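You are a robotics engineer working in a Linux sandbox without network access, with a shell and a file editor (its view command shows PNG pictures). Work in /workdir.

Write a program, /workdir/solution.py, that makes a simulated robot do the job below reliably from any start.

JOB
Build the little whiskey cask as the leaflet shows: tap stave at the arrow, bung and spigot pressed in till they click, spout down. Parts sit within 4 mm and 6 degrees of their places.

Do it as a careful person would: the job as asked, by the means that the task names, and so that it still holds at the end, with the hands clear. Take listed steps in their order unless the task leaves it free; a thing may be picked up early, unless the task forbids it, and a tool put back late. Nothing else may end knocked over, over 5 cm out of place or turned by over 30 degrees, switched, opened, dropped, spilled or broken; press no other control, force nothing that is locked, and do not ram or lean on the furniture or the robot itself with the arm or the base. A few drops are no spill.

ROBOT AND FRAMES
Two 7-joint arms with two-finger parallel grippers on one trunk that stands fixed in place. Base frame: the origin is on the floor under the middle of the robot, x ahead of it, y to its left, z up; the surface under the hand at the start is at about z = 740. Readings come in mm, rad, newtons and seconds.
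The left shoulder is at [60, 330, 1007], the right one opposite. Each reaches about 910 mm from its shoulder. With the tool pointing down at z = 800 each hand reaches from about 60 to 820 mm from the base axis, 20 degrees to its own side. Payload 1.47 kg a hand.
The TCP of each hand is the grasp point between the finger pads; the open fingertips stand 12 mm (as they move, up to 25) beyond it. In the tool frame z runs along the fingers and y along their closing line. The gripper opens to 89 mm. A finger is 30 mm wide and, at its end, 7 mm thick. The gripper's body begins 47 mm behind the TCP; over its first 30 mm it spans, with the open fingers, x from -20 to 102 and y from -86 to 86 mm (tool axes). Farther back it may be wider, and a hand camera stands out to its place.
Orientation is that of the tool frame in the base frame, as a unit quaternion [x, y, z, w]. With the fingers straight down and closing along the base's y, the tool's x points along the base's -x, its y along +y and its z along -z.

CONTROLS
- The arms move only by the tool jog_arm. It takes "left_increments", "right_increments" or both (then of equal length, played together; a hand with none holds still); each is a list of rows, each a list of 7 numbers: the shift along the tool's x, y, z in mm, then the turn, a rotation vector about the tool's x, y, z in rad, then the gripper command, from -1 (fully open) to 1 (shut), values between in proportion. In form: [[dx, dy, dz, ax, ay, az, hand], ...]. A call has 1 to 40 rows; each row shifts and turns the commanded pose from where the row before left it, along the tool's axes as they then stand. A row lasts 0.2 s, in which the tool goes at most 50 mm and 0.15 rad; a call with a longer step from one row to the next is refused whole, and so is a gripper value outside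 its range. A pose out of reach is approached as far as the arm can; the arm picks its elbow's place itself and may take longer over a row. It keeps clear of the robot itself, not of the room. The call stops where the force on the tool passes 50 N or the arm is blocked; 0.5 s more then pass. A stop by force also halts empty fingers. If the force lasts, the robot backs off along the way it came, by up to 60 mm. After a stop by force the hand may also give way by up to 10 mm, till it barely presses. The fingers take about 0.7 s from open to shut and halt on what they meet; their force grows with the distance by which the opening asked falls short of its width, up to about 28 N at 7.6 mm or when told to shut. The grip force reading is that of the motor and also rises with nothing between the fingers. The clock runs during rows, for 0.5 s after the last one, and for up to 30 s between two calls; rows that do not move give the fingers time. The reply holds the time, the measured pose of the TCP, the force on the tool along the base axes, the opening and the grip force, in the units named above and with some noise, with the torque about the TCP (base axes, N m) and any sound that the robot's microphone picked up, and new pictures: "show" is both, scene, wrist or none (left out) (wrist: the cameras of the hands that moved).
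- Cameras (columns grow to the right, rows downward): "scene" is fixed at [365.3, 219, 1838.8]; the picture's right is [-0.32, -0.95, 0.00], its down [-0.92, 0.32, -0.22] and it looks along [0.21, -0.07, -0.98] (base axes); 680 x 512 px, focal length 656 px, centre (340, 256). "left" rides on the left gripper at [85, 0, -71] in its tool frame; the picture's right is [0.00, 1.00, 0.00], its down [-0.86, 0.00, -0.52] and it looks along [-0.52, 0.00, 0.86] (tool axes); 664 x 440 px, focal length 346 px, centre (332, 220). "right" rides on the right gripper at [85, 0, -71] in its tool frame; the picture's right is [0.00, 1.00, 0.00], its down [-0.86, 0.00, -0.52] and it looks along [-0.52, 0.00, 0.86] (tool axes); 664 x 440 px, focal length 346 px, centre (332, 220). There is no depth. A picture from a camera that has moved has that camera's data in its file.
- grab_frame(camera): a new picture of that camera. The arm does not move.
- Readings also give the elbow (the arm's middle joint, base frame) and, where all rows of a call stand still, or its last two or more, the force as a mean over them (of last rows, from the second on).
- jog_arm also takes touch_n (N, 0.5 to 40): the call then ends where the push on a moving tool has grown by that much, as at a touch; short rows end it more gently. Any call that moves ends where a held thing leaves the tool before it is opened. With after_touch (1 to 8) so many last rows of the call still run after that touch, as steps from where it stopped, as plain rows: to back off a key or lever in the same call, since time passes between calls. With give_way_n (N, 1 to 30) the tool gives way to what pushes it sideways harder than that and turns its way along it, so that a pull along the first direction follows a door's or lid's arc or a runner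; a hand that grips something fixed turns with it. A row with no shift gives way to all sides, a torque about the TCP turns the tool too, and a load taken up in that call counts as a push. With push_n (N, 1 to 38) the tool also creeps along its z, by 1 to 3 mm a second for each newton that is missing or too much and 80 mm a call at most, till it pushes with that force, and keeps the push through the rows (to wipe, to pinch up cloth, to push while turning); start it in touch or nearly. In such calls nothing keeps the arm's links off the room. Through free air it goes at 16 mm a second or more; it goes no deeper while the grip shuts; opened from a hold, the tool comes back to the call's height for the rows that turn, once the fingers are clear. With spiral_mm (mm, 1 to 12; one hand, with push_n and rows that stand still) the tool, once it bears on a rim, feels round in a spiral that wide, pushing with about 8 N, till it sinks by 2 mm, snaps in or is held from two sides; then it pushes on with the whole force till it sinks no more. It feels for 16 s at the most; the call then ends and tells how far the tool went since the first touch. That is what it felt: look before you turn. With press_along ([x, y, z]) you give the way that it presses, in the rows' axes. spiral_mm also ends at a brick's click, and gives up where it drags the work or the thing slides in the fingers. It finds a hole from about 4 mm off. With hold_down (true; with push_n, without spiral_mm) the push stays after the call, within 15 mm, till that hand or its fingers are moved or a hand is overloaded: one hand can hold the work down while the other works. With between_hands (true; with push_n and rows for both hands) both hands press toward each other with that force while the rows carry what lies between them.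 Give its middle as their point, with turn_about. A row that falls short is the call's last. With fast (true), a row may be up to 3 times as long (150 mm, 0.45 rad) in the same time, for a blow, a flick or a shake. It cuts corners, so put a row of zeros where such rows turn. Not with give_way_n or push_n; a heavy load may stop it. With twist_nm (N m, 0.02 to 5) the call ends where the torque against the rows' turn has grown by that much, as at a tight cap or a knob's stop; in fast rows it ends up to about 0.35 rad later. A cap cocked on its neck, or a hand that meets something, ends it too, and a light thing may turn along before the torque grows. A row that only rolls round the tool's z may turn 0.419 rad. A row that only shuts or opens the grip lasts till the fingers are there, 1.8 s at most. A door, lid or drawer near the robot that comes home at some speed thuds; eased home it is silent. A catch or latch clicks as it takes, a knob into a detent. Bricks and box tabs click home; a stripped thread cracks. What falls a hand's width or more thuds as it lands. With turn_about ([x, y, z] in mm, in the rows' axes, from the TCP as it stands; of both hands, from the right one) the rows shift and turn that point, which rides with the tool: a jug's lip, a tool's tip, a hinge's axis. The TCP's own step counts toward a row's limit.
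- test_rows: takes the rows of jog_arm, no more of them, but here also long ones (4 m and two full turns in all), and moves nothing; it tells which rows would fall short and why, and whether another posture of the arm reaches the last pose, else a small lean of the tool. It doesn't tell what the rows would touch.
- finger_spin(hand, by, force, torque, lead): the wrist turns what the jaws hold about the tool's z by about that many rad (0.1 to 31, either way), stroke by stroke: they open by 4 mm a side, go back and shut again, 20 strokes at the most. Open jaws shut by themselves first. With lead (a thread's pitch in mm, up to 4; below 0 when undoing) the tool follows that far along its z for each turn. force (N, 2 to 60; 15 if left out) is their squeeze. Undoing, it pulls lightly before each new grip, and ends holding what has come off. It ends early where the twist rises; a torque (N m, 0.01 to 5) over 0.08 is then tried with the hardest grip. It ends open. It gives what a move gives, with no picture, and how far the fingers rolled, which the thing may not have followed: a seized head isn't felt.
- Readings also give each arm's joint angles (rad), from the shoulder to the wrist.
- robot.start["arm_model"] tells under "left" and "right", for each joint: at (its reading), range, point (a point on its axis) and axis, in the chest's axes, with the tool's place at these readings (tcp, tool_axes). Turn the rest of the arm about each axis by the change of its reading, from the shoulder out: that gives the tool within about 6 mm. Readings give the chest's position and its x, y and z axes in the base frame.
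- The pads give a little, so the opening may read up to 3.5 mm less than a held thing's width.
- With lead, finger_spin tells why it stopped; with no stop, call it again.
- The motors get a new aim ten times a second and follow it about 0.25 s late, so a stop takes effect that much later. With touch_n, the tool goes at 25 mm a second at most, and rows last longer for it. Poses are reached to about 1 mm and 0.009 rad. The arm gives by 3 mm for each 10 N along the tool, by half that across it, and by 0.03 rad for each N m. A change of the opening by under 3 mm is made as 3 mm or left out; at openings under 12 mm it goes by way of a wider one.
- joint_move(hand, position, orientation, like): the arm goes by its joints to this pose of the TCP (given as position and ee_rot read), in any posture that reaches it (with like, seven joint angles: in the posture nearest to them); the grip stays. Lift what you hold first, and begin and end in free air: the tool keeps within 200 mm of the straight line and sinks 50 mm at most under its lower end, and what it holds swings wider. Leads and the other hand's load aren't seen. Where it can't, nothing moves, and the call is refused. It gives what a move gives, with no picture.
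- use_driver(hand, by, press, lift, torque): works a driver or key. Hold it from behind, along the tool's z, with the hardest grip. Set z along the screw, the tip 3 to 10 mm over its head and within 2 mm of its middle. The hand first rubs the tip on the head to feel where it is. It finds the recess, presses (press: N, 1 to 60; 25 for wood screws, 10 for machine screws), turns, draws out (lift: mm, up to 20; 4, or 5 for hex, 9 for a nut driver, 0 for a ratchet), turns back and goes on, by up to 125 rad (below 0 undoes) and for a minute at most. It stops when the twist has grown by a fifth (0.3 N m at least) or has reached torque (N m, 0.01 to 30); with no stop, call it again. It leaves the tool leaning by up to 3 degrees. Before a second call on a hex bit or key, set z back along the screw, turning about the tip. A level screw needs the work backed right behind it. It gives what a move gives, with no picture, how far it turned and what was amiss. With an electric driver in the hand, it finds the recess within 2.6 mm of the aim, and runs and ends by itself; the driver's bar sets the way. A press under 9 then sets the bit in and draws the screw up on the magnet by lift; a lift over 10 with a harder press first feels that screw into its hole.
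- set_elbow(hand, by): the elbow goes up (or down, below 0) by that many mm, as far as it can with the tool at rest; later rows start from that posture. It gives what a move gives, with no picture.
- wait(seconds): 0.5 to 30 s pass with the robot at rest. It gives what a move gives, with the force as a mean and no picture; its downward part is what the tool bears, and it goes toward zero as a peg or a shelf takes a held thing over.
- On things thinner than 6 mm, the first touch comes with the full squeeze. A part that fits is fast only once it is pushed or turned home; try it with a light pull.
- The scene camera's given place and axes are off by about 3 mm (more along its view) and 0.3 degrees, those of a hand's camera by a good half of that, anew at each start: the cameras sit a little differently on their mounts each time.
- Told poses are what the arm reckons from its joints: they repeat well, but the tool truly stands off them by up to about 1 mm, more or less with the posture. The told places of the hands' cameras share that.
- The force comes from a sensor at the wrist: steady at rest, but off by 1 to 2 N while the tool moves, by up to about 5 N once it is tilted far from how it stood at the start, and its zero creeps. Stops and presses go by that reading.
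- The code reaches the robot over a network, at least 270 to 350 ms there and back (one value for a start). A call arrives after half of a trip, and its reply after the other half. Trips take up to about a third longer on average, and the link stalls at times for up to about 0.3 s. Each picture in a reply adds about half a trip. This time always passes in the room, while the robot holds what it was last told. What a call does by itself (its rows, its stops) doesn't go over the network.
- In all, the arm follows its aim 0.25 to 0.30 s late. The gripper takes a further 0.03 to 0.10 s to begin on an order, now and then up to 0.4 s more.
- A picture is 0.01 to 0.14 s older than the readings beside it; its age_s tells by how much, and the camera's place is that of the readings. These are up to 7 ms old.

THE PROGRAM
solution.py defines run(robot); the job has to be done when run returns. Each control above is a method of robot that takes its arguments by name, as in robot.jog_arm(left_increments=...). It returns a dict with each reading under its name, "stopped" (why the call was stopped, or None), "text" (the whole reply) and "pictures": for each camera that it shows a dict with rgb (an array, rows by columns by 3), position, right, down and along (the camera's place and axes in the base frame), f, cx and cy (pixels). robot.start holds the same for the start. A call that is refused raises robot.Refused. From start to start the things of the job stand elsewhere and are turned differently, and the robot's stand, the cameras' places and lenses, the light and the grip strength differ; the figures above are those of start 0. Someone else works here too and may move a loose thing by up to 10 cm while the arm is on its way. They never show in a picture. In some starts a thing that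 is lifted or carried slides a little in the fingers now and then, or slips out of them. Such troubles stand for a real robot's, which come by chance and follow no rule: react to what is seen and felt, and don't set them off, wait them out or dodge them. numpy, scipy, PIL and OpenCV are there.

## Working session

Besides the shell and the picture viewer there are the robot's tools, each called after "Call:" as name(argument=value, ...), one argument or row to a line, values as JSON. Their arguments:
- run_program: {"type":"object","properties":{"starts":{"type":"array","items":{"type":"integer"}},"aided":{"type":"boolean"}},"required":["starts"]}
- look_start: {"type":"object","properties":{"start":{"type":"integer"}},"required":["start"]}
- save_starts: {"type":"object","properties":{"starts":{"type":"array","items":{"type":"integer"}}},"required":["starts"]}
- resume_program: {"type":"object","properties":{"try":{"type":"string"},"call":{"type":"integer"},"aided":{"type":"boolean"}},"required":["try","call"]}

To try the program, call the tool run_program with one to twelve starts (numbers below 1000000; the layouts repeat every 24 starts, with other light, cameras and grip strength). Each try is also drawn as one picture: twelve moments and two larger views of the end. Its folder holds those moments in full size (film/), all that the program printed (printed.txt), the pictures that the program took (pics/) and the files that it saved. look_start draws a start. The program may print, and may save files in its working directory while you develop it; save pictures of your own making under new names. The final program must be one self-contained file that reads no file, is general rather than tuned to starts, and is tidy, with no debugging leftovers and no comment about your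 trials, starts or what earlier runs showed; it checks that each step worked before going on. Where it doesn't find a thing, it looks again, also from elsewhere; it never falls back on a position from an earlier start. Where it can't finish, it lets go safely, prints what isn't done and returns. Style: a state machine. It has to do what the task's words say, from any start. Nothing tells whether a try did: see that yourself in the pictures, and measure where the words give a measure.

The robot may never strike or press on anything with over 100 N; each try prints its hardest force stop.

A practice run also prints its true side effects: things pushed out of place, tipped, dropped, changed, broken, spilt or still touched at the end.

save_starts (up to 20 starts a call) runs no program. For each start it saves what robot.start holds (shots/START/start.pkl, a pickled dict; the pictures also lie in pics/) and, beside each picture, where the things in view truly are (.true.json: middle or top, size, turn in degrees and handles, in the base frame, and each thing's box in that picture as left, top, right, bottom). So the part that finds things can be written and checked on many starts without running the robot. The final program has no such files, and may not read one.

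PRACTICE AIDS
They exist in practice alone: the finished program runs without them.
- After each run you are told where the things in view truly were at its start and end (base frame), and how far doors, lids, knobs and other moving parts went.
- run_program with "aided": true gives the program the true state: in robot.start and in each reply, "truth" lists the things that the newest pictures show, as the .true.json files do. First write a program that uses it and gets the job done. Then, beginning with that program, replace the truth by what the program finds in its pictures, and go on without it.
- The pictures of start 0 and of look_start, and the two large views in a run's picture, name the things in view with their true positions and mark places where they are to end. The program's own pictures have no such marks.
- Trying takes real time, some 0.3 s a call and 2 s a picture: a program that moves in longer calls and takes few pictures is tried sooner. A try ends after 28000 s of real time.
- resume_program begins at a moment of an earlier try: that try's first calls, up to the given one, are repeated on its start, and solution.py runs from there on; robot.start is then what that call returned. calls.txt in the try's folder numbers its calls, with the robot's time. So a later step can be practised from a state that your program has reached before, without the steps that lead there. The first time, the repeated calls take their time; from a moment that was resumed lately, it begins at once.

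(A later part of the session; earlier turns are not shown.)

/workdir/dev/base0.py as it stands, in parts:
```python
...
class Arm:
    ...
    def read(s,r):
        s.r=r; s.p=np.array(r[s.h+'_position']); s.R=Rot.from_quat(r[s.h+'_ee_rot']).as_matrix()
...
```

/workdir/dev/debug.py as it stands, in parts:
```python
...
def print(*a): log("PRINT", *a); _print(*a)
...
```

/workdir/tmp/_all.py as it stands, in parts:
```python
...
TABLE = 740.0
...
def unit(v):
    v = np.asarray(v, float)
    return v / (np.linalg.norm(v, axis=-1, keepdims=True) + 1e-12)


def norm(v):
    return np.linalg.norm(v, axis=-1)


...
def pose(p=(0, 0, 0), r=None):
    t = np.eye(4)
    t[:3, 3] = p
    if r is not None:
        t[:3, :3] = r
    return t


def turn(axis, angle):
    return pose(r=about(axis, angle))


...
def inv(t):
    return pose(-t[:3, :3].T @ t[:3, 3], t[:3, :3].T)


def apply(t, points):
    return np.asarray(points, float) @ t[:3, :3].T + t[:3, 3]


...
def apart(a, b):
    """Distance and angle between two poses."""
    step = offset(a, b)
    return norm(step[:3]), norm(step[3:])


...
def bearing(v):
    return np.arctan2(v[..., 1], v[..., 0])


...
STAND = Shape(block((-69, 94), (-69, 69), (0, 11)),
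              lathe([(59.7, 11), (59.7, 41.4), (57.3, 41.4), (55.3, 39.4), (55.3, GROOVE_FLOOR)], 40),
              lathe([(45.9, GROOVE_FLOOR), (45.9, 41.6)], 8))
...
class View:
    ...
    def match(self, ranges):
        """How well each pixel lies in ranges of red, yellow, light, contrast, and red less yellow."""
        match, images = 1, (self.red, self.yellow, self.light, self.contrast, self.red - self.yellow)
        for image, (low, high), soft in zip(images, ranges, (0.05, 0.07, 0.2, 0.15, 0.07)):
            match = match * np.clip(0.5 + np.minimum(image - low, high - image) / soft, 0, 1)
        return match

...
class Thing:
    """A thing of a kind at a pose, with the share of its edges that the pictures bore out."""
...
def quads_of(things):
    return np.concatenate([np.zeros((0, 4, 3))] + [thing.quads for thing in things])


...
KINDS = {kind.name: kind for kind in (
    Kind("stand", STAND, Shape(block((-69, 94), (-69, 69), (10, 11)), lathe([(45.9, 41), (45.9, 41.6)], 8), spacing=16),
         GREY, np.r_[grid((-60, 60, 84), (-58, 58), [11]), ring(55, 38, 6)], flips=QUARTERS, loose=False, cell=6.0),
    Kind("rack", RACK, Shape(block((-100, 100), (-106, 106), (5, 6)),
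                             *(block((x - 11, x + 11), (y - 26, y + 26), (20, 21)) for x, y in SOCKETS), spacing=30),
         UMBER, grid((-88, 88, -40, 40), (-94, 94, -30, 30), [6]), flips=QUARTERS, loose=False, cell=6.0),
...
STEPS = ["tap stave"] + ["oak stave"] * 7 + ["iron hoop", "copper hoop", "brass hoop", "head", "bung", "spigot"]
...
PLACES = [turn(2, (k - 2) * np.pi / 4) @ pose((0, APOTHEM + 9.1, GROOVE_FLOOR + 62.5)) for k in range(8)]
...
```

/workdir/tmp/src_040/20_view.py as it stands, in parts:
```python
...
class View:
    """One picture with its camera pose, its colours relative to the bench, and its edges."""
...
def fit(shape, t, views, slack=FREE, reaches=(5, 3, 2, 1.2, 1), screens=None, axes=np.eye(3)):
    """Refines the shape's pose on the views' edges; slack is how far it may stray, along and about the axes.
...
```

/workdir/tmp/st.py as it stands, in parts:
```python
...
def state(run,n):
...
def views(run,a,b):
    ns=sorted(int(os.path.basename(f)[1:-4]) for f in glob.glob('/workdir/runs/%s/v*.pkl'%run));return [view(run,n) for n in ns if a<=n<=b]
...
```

View /workdir/tmp/end042a.png

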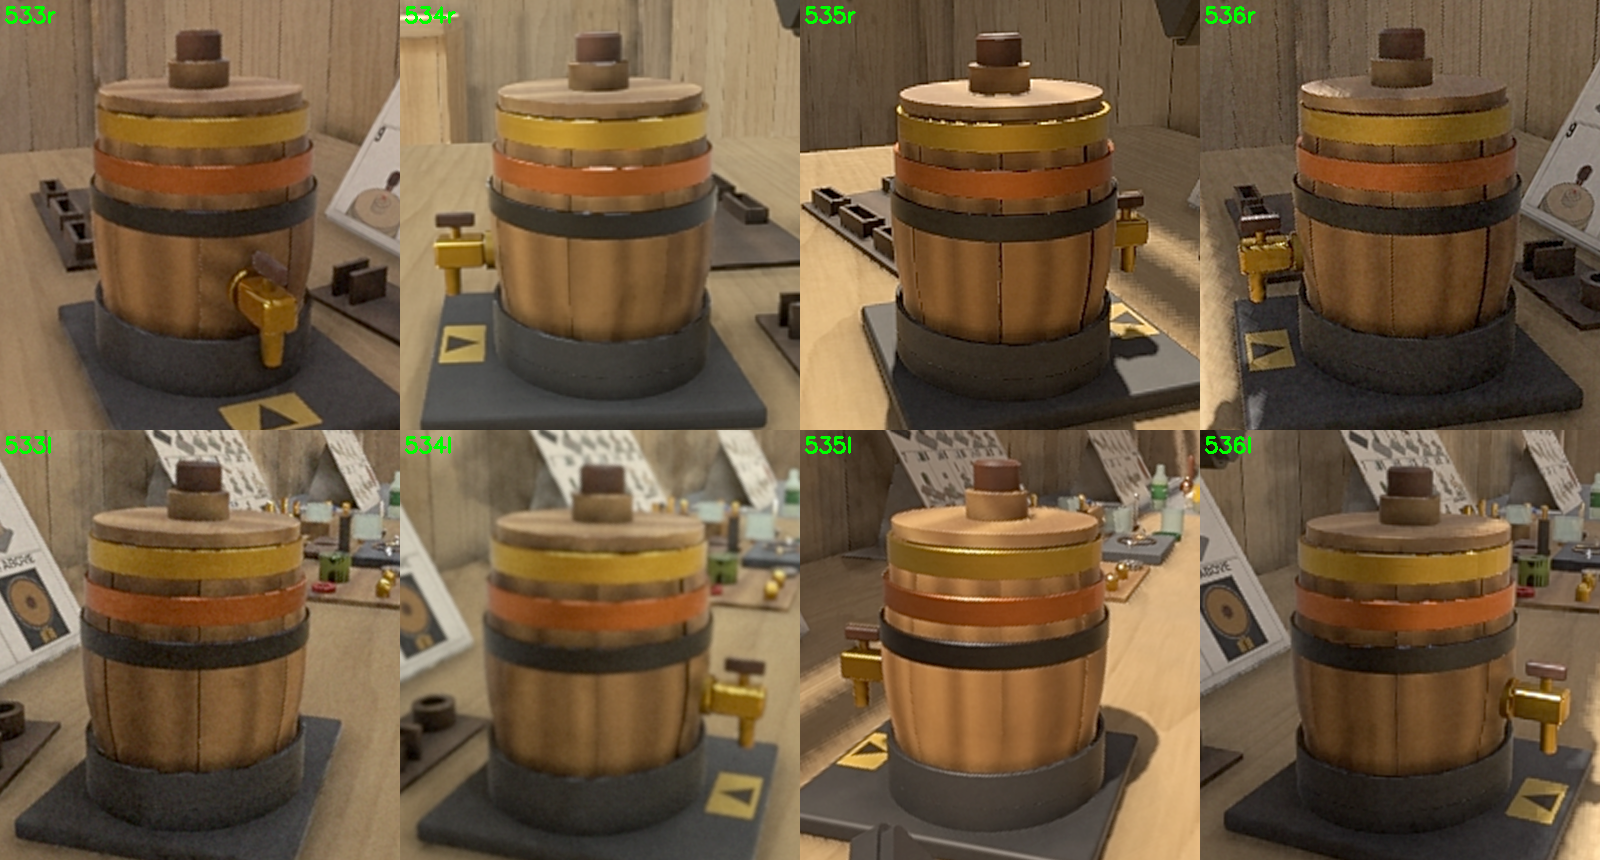

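View /workdir/tmp/end042b.png

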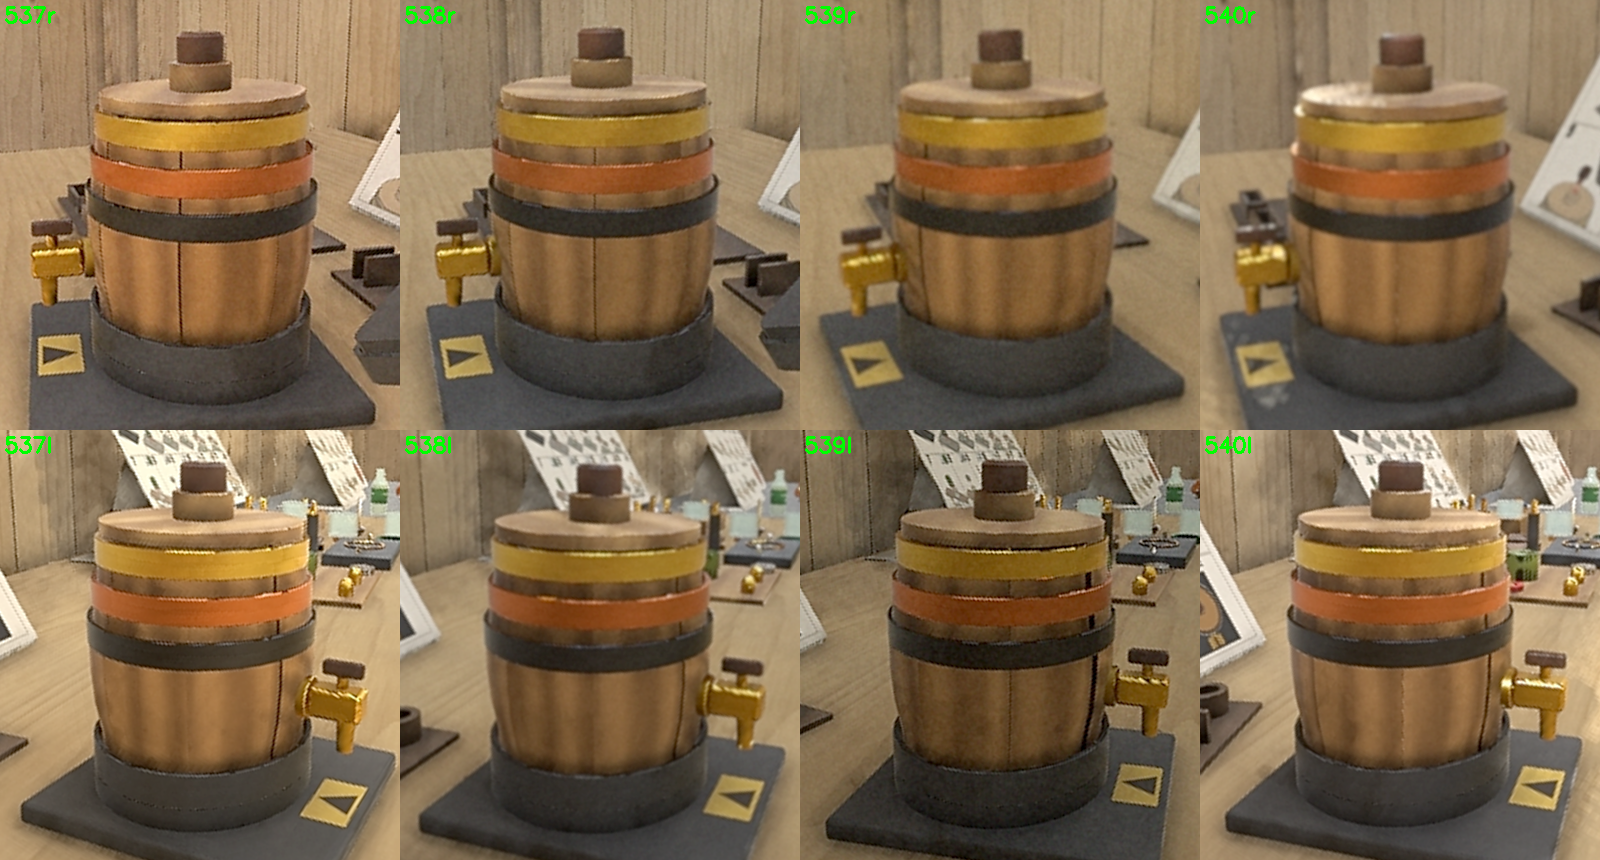

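View /workdir/tmp/end042c.png

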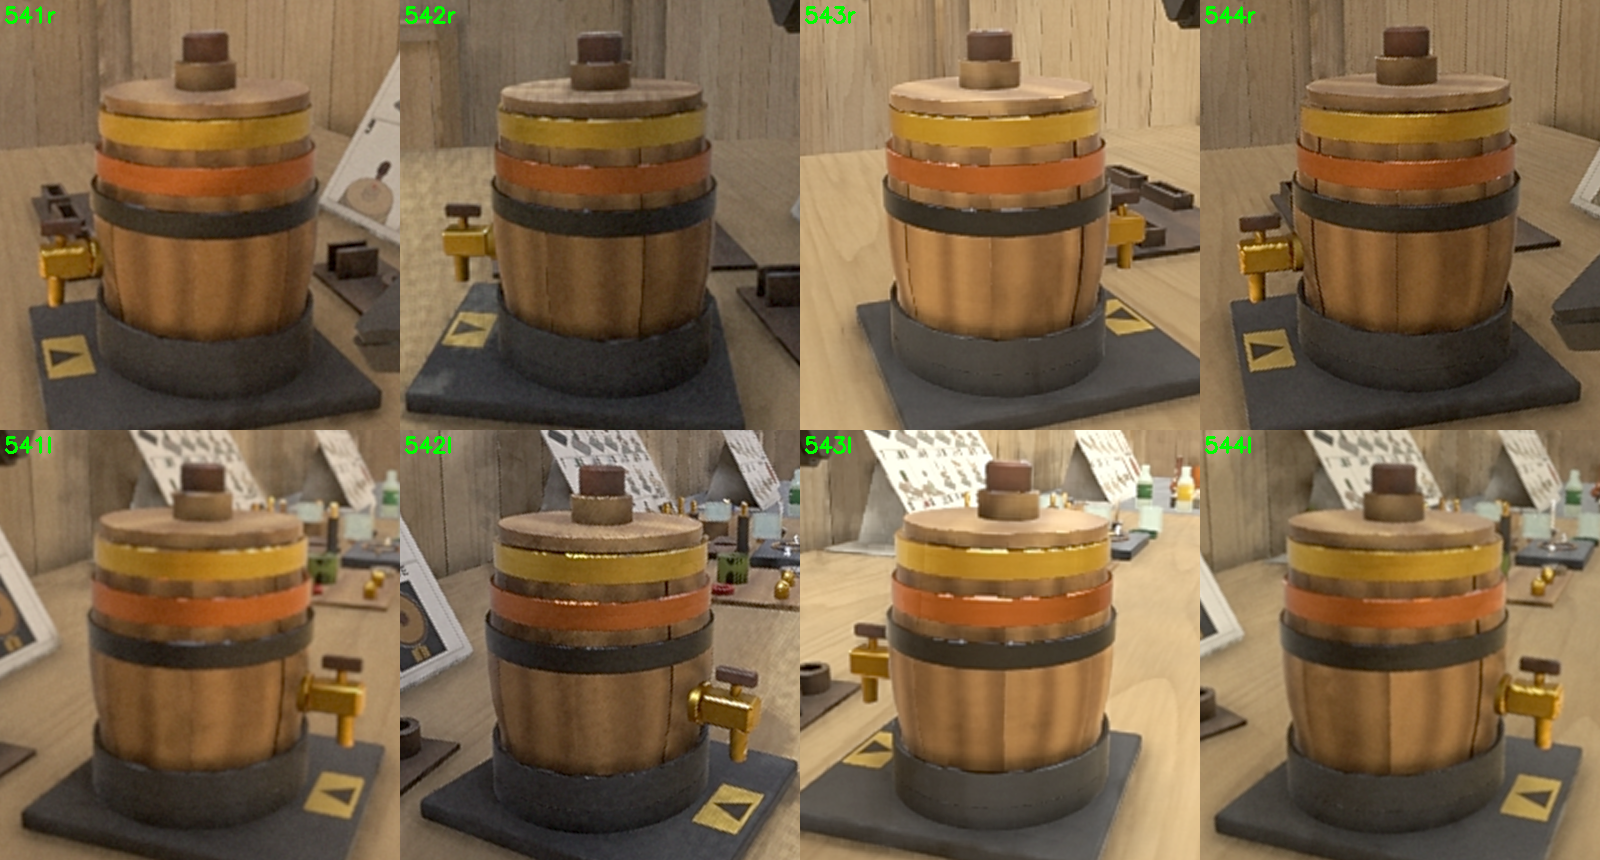

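```bash
cd /workdir && grep -n "^class View" -A26 src/20_view.py | cut -c1-140; grep -n "^def fit" -A6 src/20_view.py | cut -c1-140; grep -n "^PLACES\|^STEPS\|^FREE\|^STAND\|^TAP_STAVE\|^CASK" -A2 src/*.py | cut -c1-170 | head -30; grep -n "def place\b\|def misplaced\|def screens" -A9 src/70_bench.py | cut -c1-140; grep -n "def shove" -A18 src/*.py | cut -c1-150
```

```text
22:class View:
23-    """One picture with its camera pose, its colours relative to the bench, and its edges."""
24-
25-    def __init__(self, picture, mount=np.eye(4), screens=(), bench=None):
26-        self.told = camera_pose(picture)
27-        self.pose = self.told @ mount
28-        self.f = float(picture["f"])
29-        self.centre = np.array([picture["cx"], picture["cy"]], np.float32) - 0.5
30-        self.size = np.array(picture["rgb"].shape[1::-1])
31-        self.screens = np.concatenate([np.zeros((0, 4, 3))] + list(screens))
32-        # Highlights are compressed by the camera; undoing that keeps colours alike in sun and shade.
33-        curve = np.interp(np.arange(256), [0, 190, 218, 245, 255], [0, 190, 222, 267, 297]).astype(np.float32)
34-        rgb = blur(curve[picture["rgb"]], 0.6)
35-        smooth = blur(rgb, 0.9) + 4
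36-        red, yellow = np.log(smooth[..., 0] / smooth[..., 1]), np.log(smooth[..., 1] / smooth[..., 2])
37-        self.bench = self.bench_colour(smooth, red, yellow) if bench is None else bench
38-        self.red, self.yellow = red - self.bench[0], yellow - self.bench[1]
39-        self.light = smooth[..., 1] / np.float32(self.bench[2])
40-        self.contrast = self.light / cv2.morphologyEx(self.light, cv2.MORPH_CLOSE, np.ones((17, 17), np.uint8))
41-        self.clipped = smooth[..., 0] > 288
42-        r, g, b = cv2.split(rgb)
43-        k_red, k_yellow = np.exp(self.bench[:2]).astype(np.float32)
44-        channels = cv2.merge([(r + g + b) / 3, 2.5 * (r / k_red - g), g - k_yellow * b])
45-        scale = 1 / (blur(channels[..., 0].copy(), 4) + 15)
46-        gx, gy = (cv2.Scharr(channels, -1, *d, scale=1 / 32) for d in ((1, 0), (0, 1)))
47-        # Edges as vectors of the doubled angle, so that only the part across a given line can be read off.
48-        doubled = np.dstack([(gx * gx - gy * gy).sum(2), 2 * (gx * gy).sum(2)])
194:def fit(shape, t, views, slack=FREE, reaches=(5, 3, 2, 1.2, 1), screens=None, axes=np.eye(3)):
195-    """Refines the shape's pose on the views' edges; slack is how far it may stray, along and about the axes.
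196-
197-    Gives the pose, the share of its shown edges that the pictures bear out, and how much of them shows.
198-    """
199-    both = np.kron(np.eye(2), axes)
200-    prior = both @ np.diag(1 / np.square(slack)) @ both.T
src/10_shapes.py:92:TAP_STAVE = Shape(stave_rings(), BOSS_RINGS, spacing=4)
src/10_shapes.py-93-
src/10_shapes.py-94-# The stand about the middle of its ring, x toward the arrow.
src/10_shapes.py:95:STAND = Shape(block((-69, 94), (-69, 69), (0, 11)),
src/10_shapes.py-96-              lathe([(59.7, 11), (59.7, 41.4), (57.3, 41.4), (55.3, 39.4), (55.3, GROOVE_FLOOR)], 40),
src/10_shapes.py-97-              lathe([(45.9, GROOVE_FLOOR), (45.9, 41.6)], 8))
--
src/20_view.py:175:FREE = (30, 30, 30, 0.5, 0.5, 0.5)
src/20_view.py-176-FLAT = (30, 30, 0.02, 1e-4, 1e-4, 0.5)
src/20_view.py-177-IN_HAND = (3, 0.3, 3, 0.04, 0.1, 0.04)
--
src/70_bench.py:13:STEPS = ["tap stave"] + ["oak stave"] * 7 + ["iron hoop", "copper hoop", "brass hoop", "head", "bung", "spigot"]
src/70_bench.py-14-IRON_STEP, HEAD_STEP, BUNG_STEP, SPIGOT_STEP = 8, 11, 12, 13
src/70_bench.py:15:PLACES = [turn(2, (k - 2) * np.pi / 4) @ pose((0, APOTHEM + 9.1, GROOVE_FLOOR + 62.5)) for k in range(8)]
src/70_bench.py:16:PLACES += [pose((GROOVE_FLOOR + height) * Z) for height in (69.3, 89.8, 111, 117, 145.3)]
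src/70_bench.py:17:PLACES += [pose((62.6, 0, 67.2), HALF_TURN)]
src/70_bench.py-18-STAVE_TOPS, HEAD_TOP = GROOVE_FLOOR + 125, 28.3
src/70_bench.py:19:CASK = Shape(*(apply(place, stave_rings()) for place in PLACES[:8]))
src/70_bench.py-20-NEARBY = (1, 1, 1, 0.015, 0.015, 0.015)
src/70_bench.py-21-GLARE = 0.55  # the share of a known thing's colour that glare may wash out
66:    def place(self, step):
67-        return self.stand @ PLACES[step]
68-
69:    def misplaced(self, step, thing):
70-        """How far a part is from a step's place, in mm and rad."""
71-        place = self.place(step)
72-        if thing.kind.round:
73-            place = pose(place[:3, 3], frame(place[:3, 2], thing.pose[:3, 0]))
74-        return np.array(apart(thing.pose, place))
75-
76-    def all_of(self, name):
77-        return [thing for thing in self.loose if name in (thing.kind.name, thing.kind.family)]
78-
--
91:    def screens(self, *shown):
92-        """The surfaces that may hide those things: all others, and what the hands hold."""
93-        loads = [arm.load for arm in (self.left, self.right) if arm.held]
94-        return quads_of([thing for thing in self.things if thing not in shown] + loads)
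95-
96-    # ------------------------------------------------------------ getting about
97-
98-    def berth(self, arm):
99-        """A posture out of the way, high over the arm's own side; None if the arm is there, or there is none."""
100-        if abs(arm.tool[1, 3]) > 380 and arm.tool[2, 3] > 980:
src/50_move.py:144:    def shove(self, way, most):
src/50_move.py-145-        """Pushes ever harder along a direction, by so many mm at the most, and gives way to what pushes it aside."""
src/50_move.py-146-        start, rest = self.tool, self.force
src/50_move.py-147-        self.trail.append(start)
src/50_move.py-148-        for _ in range(32):
src/50_move.py-149-            felt = self.force - rest
src/50_move.py-150-            if self.clicked or -felt @ way > 42 or (self.tool - start)[:3, 3] @ way > most:
src/50_move.py-151-                break
src/50_move.py-152-            if self.jog([shifted(self.aim, 2 * way + np.clip(0.3 * (felt - way * (felt @ way)), -1.5, 1.5))]):
src/50_move.py-153-                break
src/50_move.py-154-        for _ in range(8):
src/50_move.py-155-            if norm(self.force - rest) > 3.5:
src/50_move.py-156-                self.jog([shifted(self.aim, 0.35 * (self.force - rest))])
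src/50_move.py-157-        self.aim = self.tool
src/50_move.py-158-
src/50_move.py-159-    def grip(self, opening):
src/50_move.py-160-        self.opening = float(np.clip(opening, 0, WIDE))
src/50_move.py-161-        self.jog([self.aim])
src/50_move.py-162-
```

```bash
cd /workdir/tmp && cat > t94.py <<'EOF'
"""sideways offset of each stave on the stand through a plain run: RUN x y turn"""
from lib import *
import json,os
from PIL import Image
def load(f):
    c=json.load(open(f)); c={k:(np.array(v) if isinstance(v,list) else v) for k,v in c.items()}
    c['rgb']=np.array(Image.open(f[:-4]+'png').convert('RGB')); return View(c)
def stand_of(x,y,a):
    t=np.radians(a); front=np.array([np.sin(t),-np.cos(t),0]); return pose(np.array([x,y,TABLE])-12.5*front)@turn(2,bearing(front))
def pairs(run,S):
    fs=sorted(glob.glob('/workdir/runs/%s/pics/*.json'%run),key=lambda f:int(os.path.basename(f).split('_')[0]))
    num=lambda f:int(os.path.basename(f).split('_')[0])
    def sees(f):
        c=json.load(open(f)); d=S[:3,3]+70*Z-c['position']; return norm(d)<480 and unit(d)@c['along']>0.85
    fs=[f for f in fs if 'scene' not in f and sees(f)]
    return [(num(b),a,b) for a,b in zip(fs,fs[1:]) if num(b)-num(a)==1 and a[-8]!=b[-8]],fs
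def aligned(v,S,screens):
    seen,share,total=fit(STAND,S,[v],(3,3,3,.006,.006,.015),screens=screens)
    v.pose=S@inv(seen)@v.pose; return share
if __name__=='__main__':
    run=sys.argv[1]; S=stand_of(*map(float,sys.argv[2:5])); P,fs=pairs(run,S)
    cask=quads_of([Thing(KINDS[STEPS[k]],S@PLACES[k]) for k in range(8)]); st=quads_of([Thing(KINDS['stand'],S)])
    for n,a,b in P:
        V=[load(a),load(b)]; sh=[aligned(v,S,cask) for v in V]; out=[]
        for k in (0,1,7):
            t,share,total=fit(KINDS[STEPS[k]].shape,S@PLACES[k],V,(3,1,.5,.02,.02,.05),screens=st)
            d=inv(S@PLACES[k])@t
            out.append('%d: %+.1f mm %+.1f deg (%.2f)'%(k,-d[0,3],np.degrees(np.arctan2(d[1,0],d[0,0])),share) if share>.42 else '%d: -'%k+' '*23)
        if min(sh)>.3: print(n,*out)
EOF
grep -n "def project" -A4 ../src/20_view.py | head; grep -n "def eye" -B1 -A2 ../src/20_view.py; timeout 500 python3 t94.py 042_start535 549.5 60 90 | awk 'NR%2==0' | head -30
```

```text
100:    def project(self, points):
101-        local = (points - self.eye.astype(points.dtype)) @ self.pose[:3, :3].astype(points.dtype)
102-        return local[..., :2] * (self.f / np.maximum(local[..., 2:], 1)) + self.centre
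103-
104-    def inside(self, uv, border=3):
91-    @property
92:    def eye(self):
93-        return self.pose[:3, 3]
94-
113 0: -                        1: -                        7: -                       
173 0: +1.2 mm -0.7 deg (0.69) 1: -                        7: -                       
190 0: -0.6 mm -1.1 deg (0.71) 1: +0.8 mm +1.5 deg (0.55) 7: -                       
250 0: -1.0 mm +0.2 deg (0.64) 1: +0.1 mm -2.4 deg (0.51) 7: -                       
310 0: -0.3 mm +1.0 deg (0.64) 1: +0.4 mm -0.0 deg (0.60) 7: -                       
325 0: -0.2 mm +0.4 deg (0.59) 1: -0.1 mm +0.7 deg (0.59) 7: -                       
386 0: -0.5 mm +3.0 deg (0.67) 1: +0.2 mm +0.2 deg (0.50) 7: -                       
447 0: +0.3 mm +1.3 deg (0.74) 1: +0.2 mm +1.5 deg (0.48) 7: -                       
461 0: +0.1 mm +0.9 deg (0.71) 1: -0.1 mm -0.3 deg (0.52) 7: -                       
607 0: -0.4 mm -0.7 deg (0.65) 1: +0.4 mm +0.1 deg (0.48) 7: -0.8 mm -0.9 deg (0.47)
690 0: -                        1: -                        7: -                       
725 0: +0.9 mm +0.1 deg (0.47) 1: +0.4 mm +1.5 deg (0.56) 7: -1.1 mm +0.4 deg (0.43)
735 0: +0.9 mm -0.5 deg (0.49) 1: +0.9 mm +0.5 deg (0.57) 7: -                       
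756 0: -                        1: -0.3 mm +0.5 deg (0.50) 7: -                       
784 0: +0.7 mm +0.1 deg (0.43) 1: +0.6 mm +0.8 deg (0.47) 7: -                       
796 0: -                        1: +0.3 mm +0.7 deg (0.53) 7: -                       
820 0: -                        1: -                        7: -                       
893 0: -                        1: -                        7: -                       
936 0: -                        1: -                        7: -                       
```

```bash
cd /workdir/tmp && cat > t95.py <<'EOF'
from t94 import *
R={'042_start533':(620,65,2),'042_start534':(593,53,-89),'042_start535':(549.6,60,90),'042_start536':(603,12,-95),'042_start539':(558,153,-87),'042_start543':(489,132,91),'042_start544':(555,66,-93)}
for run,a in R.items():
    S=stand_of(*a); P,fs=pairs(run,S)
    things=[Thing(KINDS[STEPS[k]],S@PLACES[k]) for k in range(13)]; cask=quads_of(things)
    V=[load([f for f in fs if side in f][-1]) for side in ('left','right')]; sh=[aligned(v,S,cask) for v in V]
    best=max((fit(KINDS['spigot'].shape,S@pose(y*Y)@PLACES[13],V,(1,3,1,.05,.02,.03),screens=cask) for y in (-3,-1.5,0,1.5,3)),key=lambda r:r[1])
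    d=inv(S)@best[0]; print(run,np.round(sh,2),'spigot',(d[:3,3]-PLACES[13][:3,3]).round(1),'share %.2f'%best[1],'deg %.1f'%np.degrees(apart(d,PLACES[13])[1]),flush=True)
EOF
timeout 400 python3 t95.py; python3 t93.py 042_start535 600 60 815 838 938 130; awk '$1>=866 && $1<=915' ../runs/042_start535/calls.txt | awk '{printf "%s:%s ",$1,substr($4,1,4)}'
```

```text
042_start533 [0.73 0.7 ] spigot [ 0.8 -2.6  0.3] share 0.75 deg 0.8
042_start534 [0.73 0.81] spigot [ 1.  -0.5  0.3] share 0.64 deg 1.4
042_start535 [0.74 0.73] spigot [-0.   3.   0.2] share 0.56 deg 1.3
042_start536 [0.73 0.75] spigot [ 0.9 -1.4  0.3] share 0.69 deg 0.3
042_start539 [0.81 0.7 ] spigot [ 0.8  1.6 -0. ] share 0.68 deg 0.9
042_start543 [0.77 0.75] spigot [0.  0.4 0.5] share 0.68 deg 1.9
042_start544 [0.74 0.79] spigot [0.3 0.2 0.1] share 0.72 deg 0.8
5
866:jog_ 867:jog_ 868:grab 869:join 870:grab 871:grab 872:jog_ 873:jog_ 874:grab 875:grab 876:jog_ 877:jog_ 878:jog_ 879:join 880:jog_ 881:jog_ 882:jog_ 883:jog_ 884:jog_ 885:jog_ 886:jog_ 887:jog_ 888:jog_ 889:jog_ 890:jog_ 891:jog_ 892:jog_ 893:jog_ 894:jog_ 895:jog_ 896:join 897:join 898:jog_ 899:jog_ 900:grab 901:jog_ 902:grab 903:join 904:grab 905:jog_ 906:grab 907:jog_ 908:grab 909:jog_ 910:grab 911:join 912:join 913:jog_ 914:grab 915:jog_ 
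```

View /workdir/tmp/m.png

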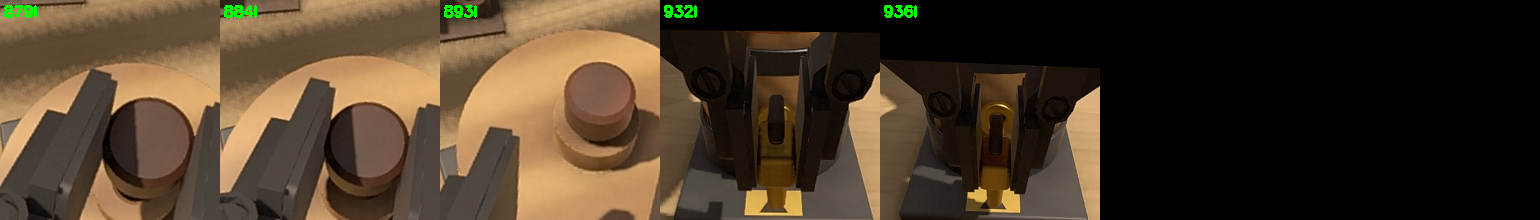

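```bash
cd /workdir/tmp && cat > t96.py <<'EOF'
from st import *
import re
rows=[]
for f in sorted(glob.glob('/workdir/runs/03[2469]*/log.txt')+glob.glob('/workdir/runs/02[678]*/log.txt')):
    run=f.split('/')[-2]; L=open(f).read().split('\n')
    ks=[i for i,l in enumerate(L) if 'STATE set_spigot' in l]; ke=[i for i,l in enumerate(L) if 'STATE inspect' in l]
    if not ks or not ke or any('STATE push_home' in l for l in L[ks[-1]:]): continue
    n=int(re.match(r'\[(\d+)\]',L[ke[0]]).group(1))
    try: j,_=state(run,n)
    except Exception: continue
    side=j.hand.side[0]; T=[]
    for l in L[ks[-1]:ke[0]]:
        m=re.match(r'\[\d+\]\s+%s jog_ (\d+) (T?) *\[([^\]]*)\] w ([\d.]+)'%side,l)
        if m: T.append((m.group(2),apply(inv(j.stand),np.array(m.group(3).split(),float)),float(m.group(4)),'snap' in l or 'click' in l))
    T=[t for t in T if t[2]<20]; t0=max(i for i,t in enumerate(T) if t[0]); tc=[i for i,t in enumerate(T) if t[3]]
    if not tc: continue
    V=views(run,n,9999)[-2:]; S=j.stand; cask=quads_of([Thing(KINDS[STEPS[k]],S@PLACES[k]) for k in range(13)])
    for v in V: v.pose=S@inv(fit(STAND,S,[v],(3,3,3,.006,.006,.015),screens=cask)[0])@v.pose
    b=max((fit(KINDS['spigot'].shape,S@pose(y*Y)@PLACES[13],V,(1,3,1,.05,.02,.03),screens=cask) for y in (-2.5,0,2.5)),key=lambda r:r[1])
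    rows.append((T[t0-1][1][1],T[t0][1][1],T[tc[0]][1][1],T[-1][1][1],(inv(S)@b[0])[1,3],b[1]))
r=np.array(rows); r=r[r[:,5]>.45]; print(len(r),'runs; columns: lined up, at touch, at click, relaxed, seen at end')
print('rms',np.sqrt((r[:,:5]**2).mean(0)).round(2),'max',np.abs(r[:,:5]).max(0).round(1)); print('corr with end',np.corrcoef(r[:,:5].T)[4].round(2))
print(r[np.argsort(-np.abs(r[:,4]))[:8]].round(1))
EOF
timeout 560 python3 t96.py
```

```text
40 runs; columns: lined up, at touch, at click, relaxed, seen at end
rms [0.97 0.87 1.18 1.25 1.04] max [2.3 2.  3.4 2.6 3. ]
corr with end [0.36 0.38 0.32 0.3  1.  ]
[[ 0.3  0.3  2.6  2.1  3.   0.8]
 [-0.4  0.1 -0.5 -1.2  2.3  0.7]
 [-1.7 -1.3 -1.4 -1.9 -2.   0.6]
 [ 0.1 -0.3 -0.4 -1.3  1.9  0.7]
 [ 0.3 -0.2 -0.4 -0.9  1.8  0.7]
 [-0.8 -0.5 -0.8 -1.  -1.3  0.7]
 [-0.5 -0.7  1.5  0.7 -1.3  0.7]
 [ 0.2  0.5 -0.1 -0.4  1.2  0.7]]
```

```bash
cd /workdir && ls runs/042_start544/pics | sed 's/_.*//' | sort -n | tail -1; python3 tmp/t93.py 042_start544 568 65 885 850 1130 190; echo "--- tidy"; grep -n "^import\|^from" solution.py | tr '\n' ';'; echo; grep -nE "open\(|pickle|truth|imwrite|time\.sleep|TODO|DBG|start [0-9]|trial|earlier run" solution.py; grep -c "print(" solution.py; awk 'length>120' solution.py | wc -l; cmp solution.py runs/042_start544/solution.py && echo same-as-tested
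```

```text
1203
45
--- tidy
12:import functools;13:import heapq;14:import itertools;16:import cv2;17:import numpy as np;18:from scipy import ndimage;19:from scipy.linalg import block_diag;20:from scipy.spatial import cKDTree;21:from scipy.spatial.transform import Rotation;
4
0
same-as-tested
```

View /workdir/tmp/m.png

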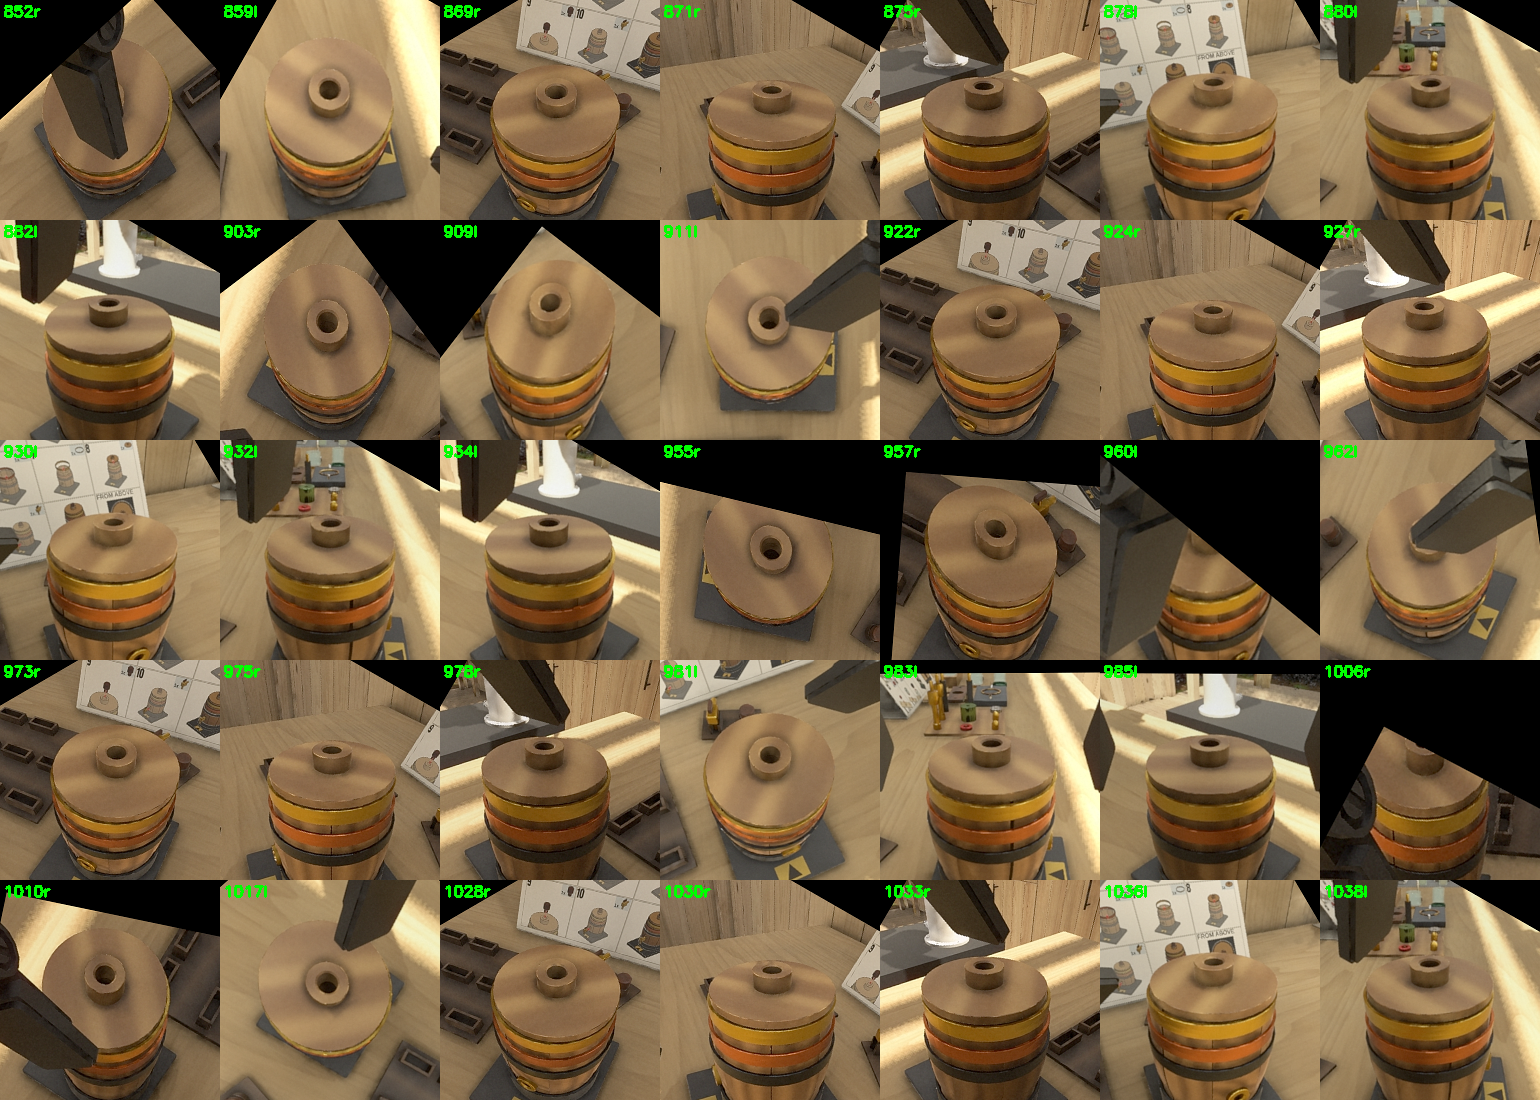

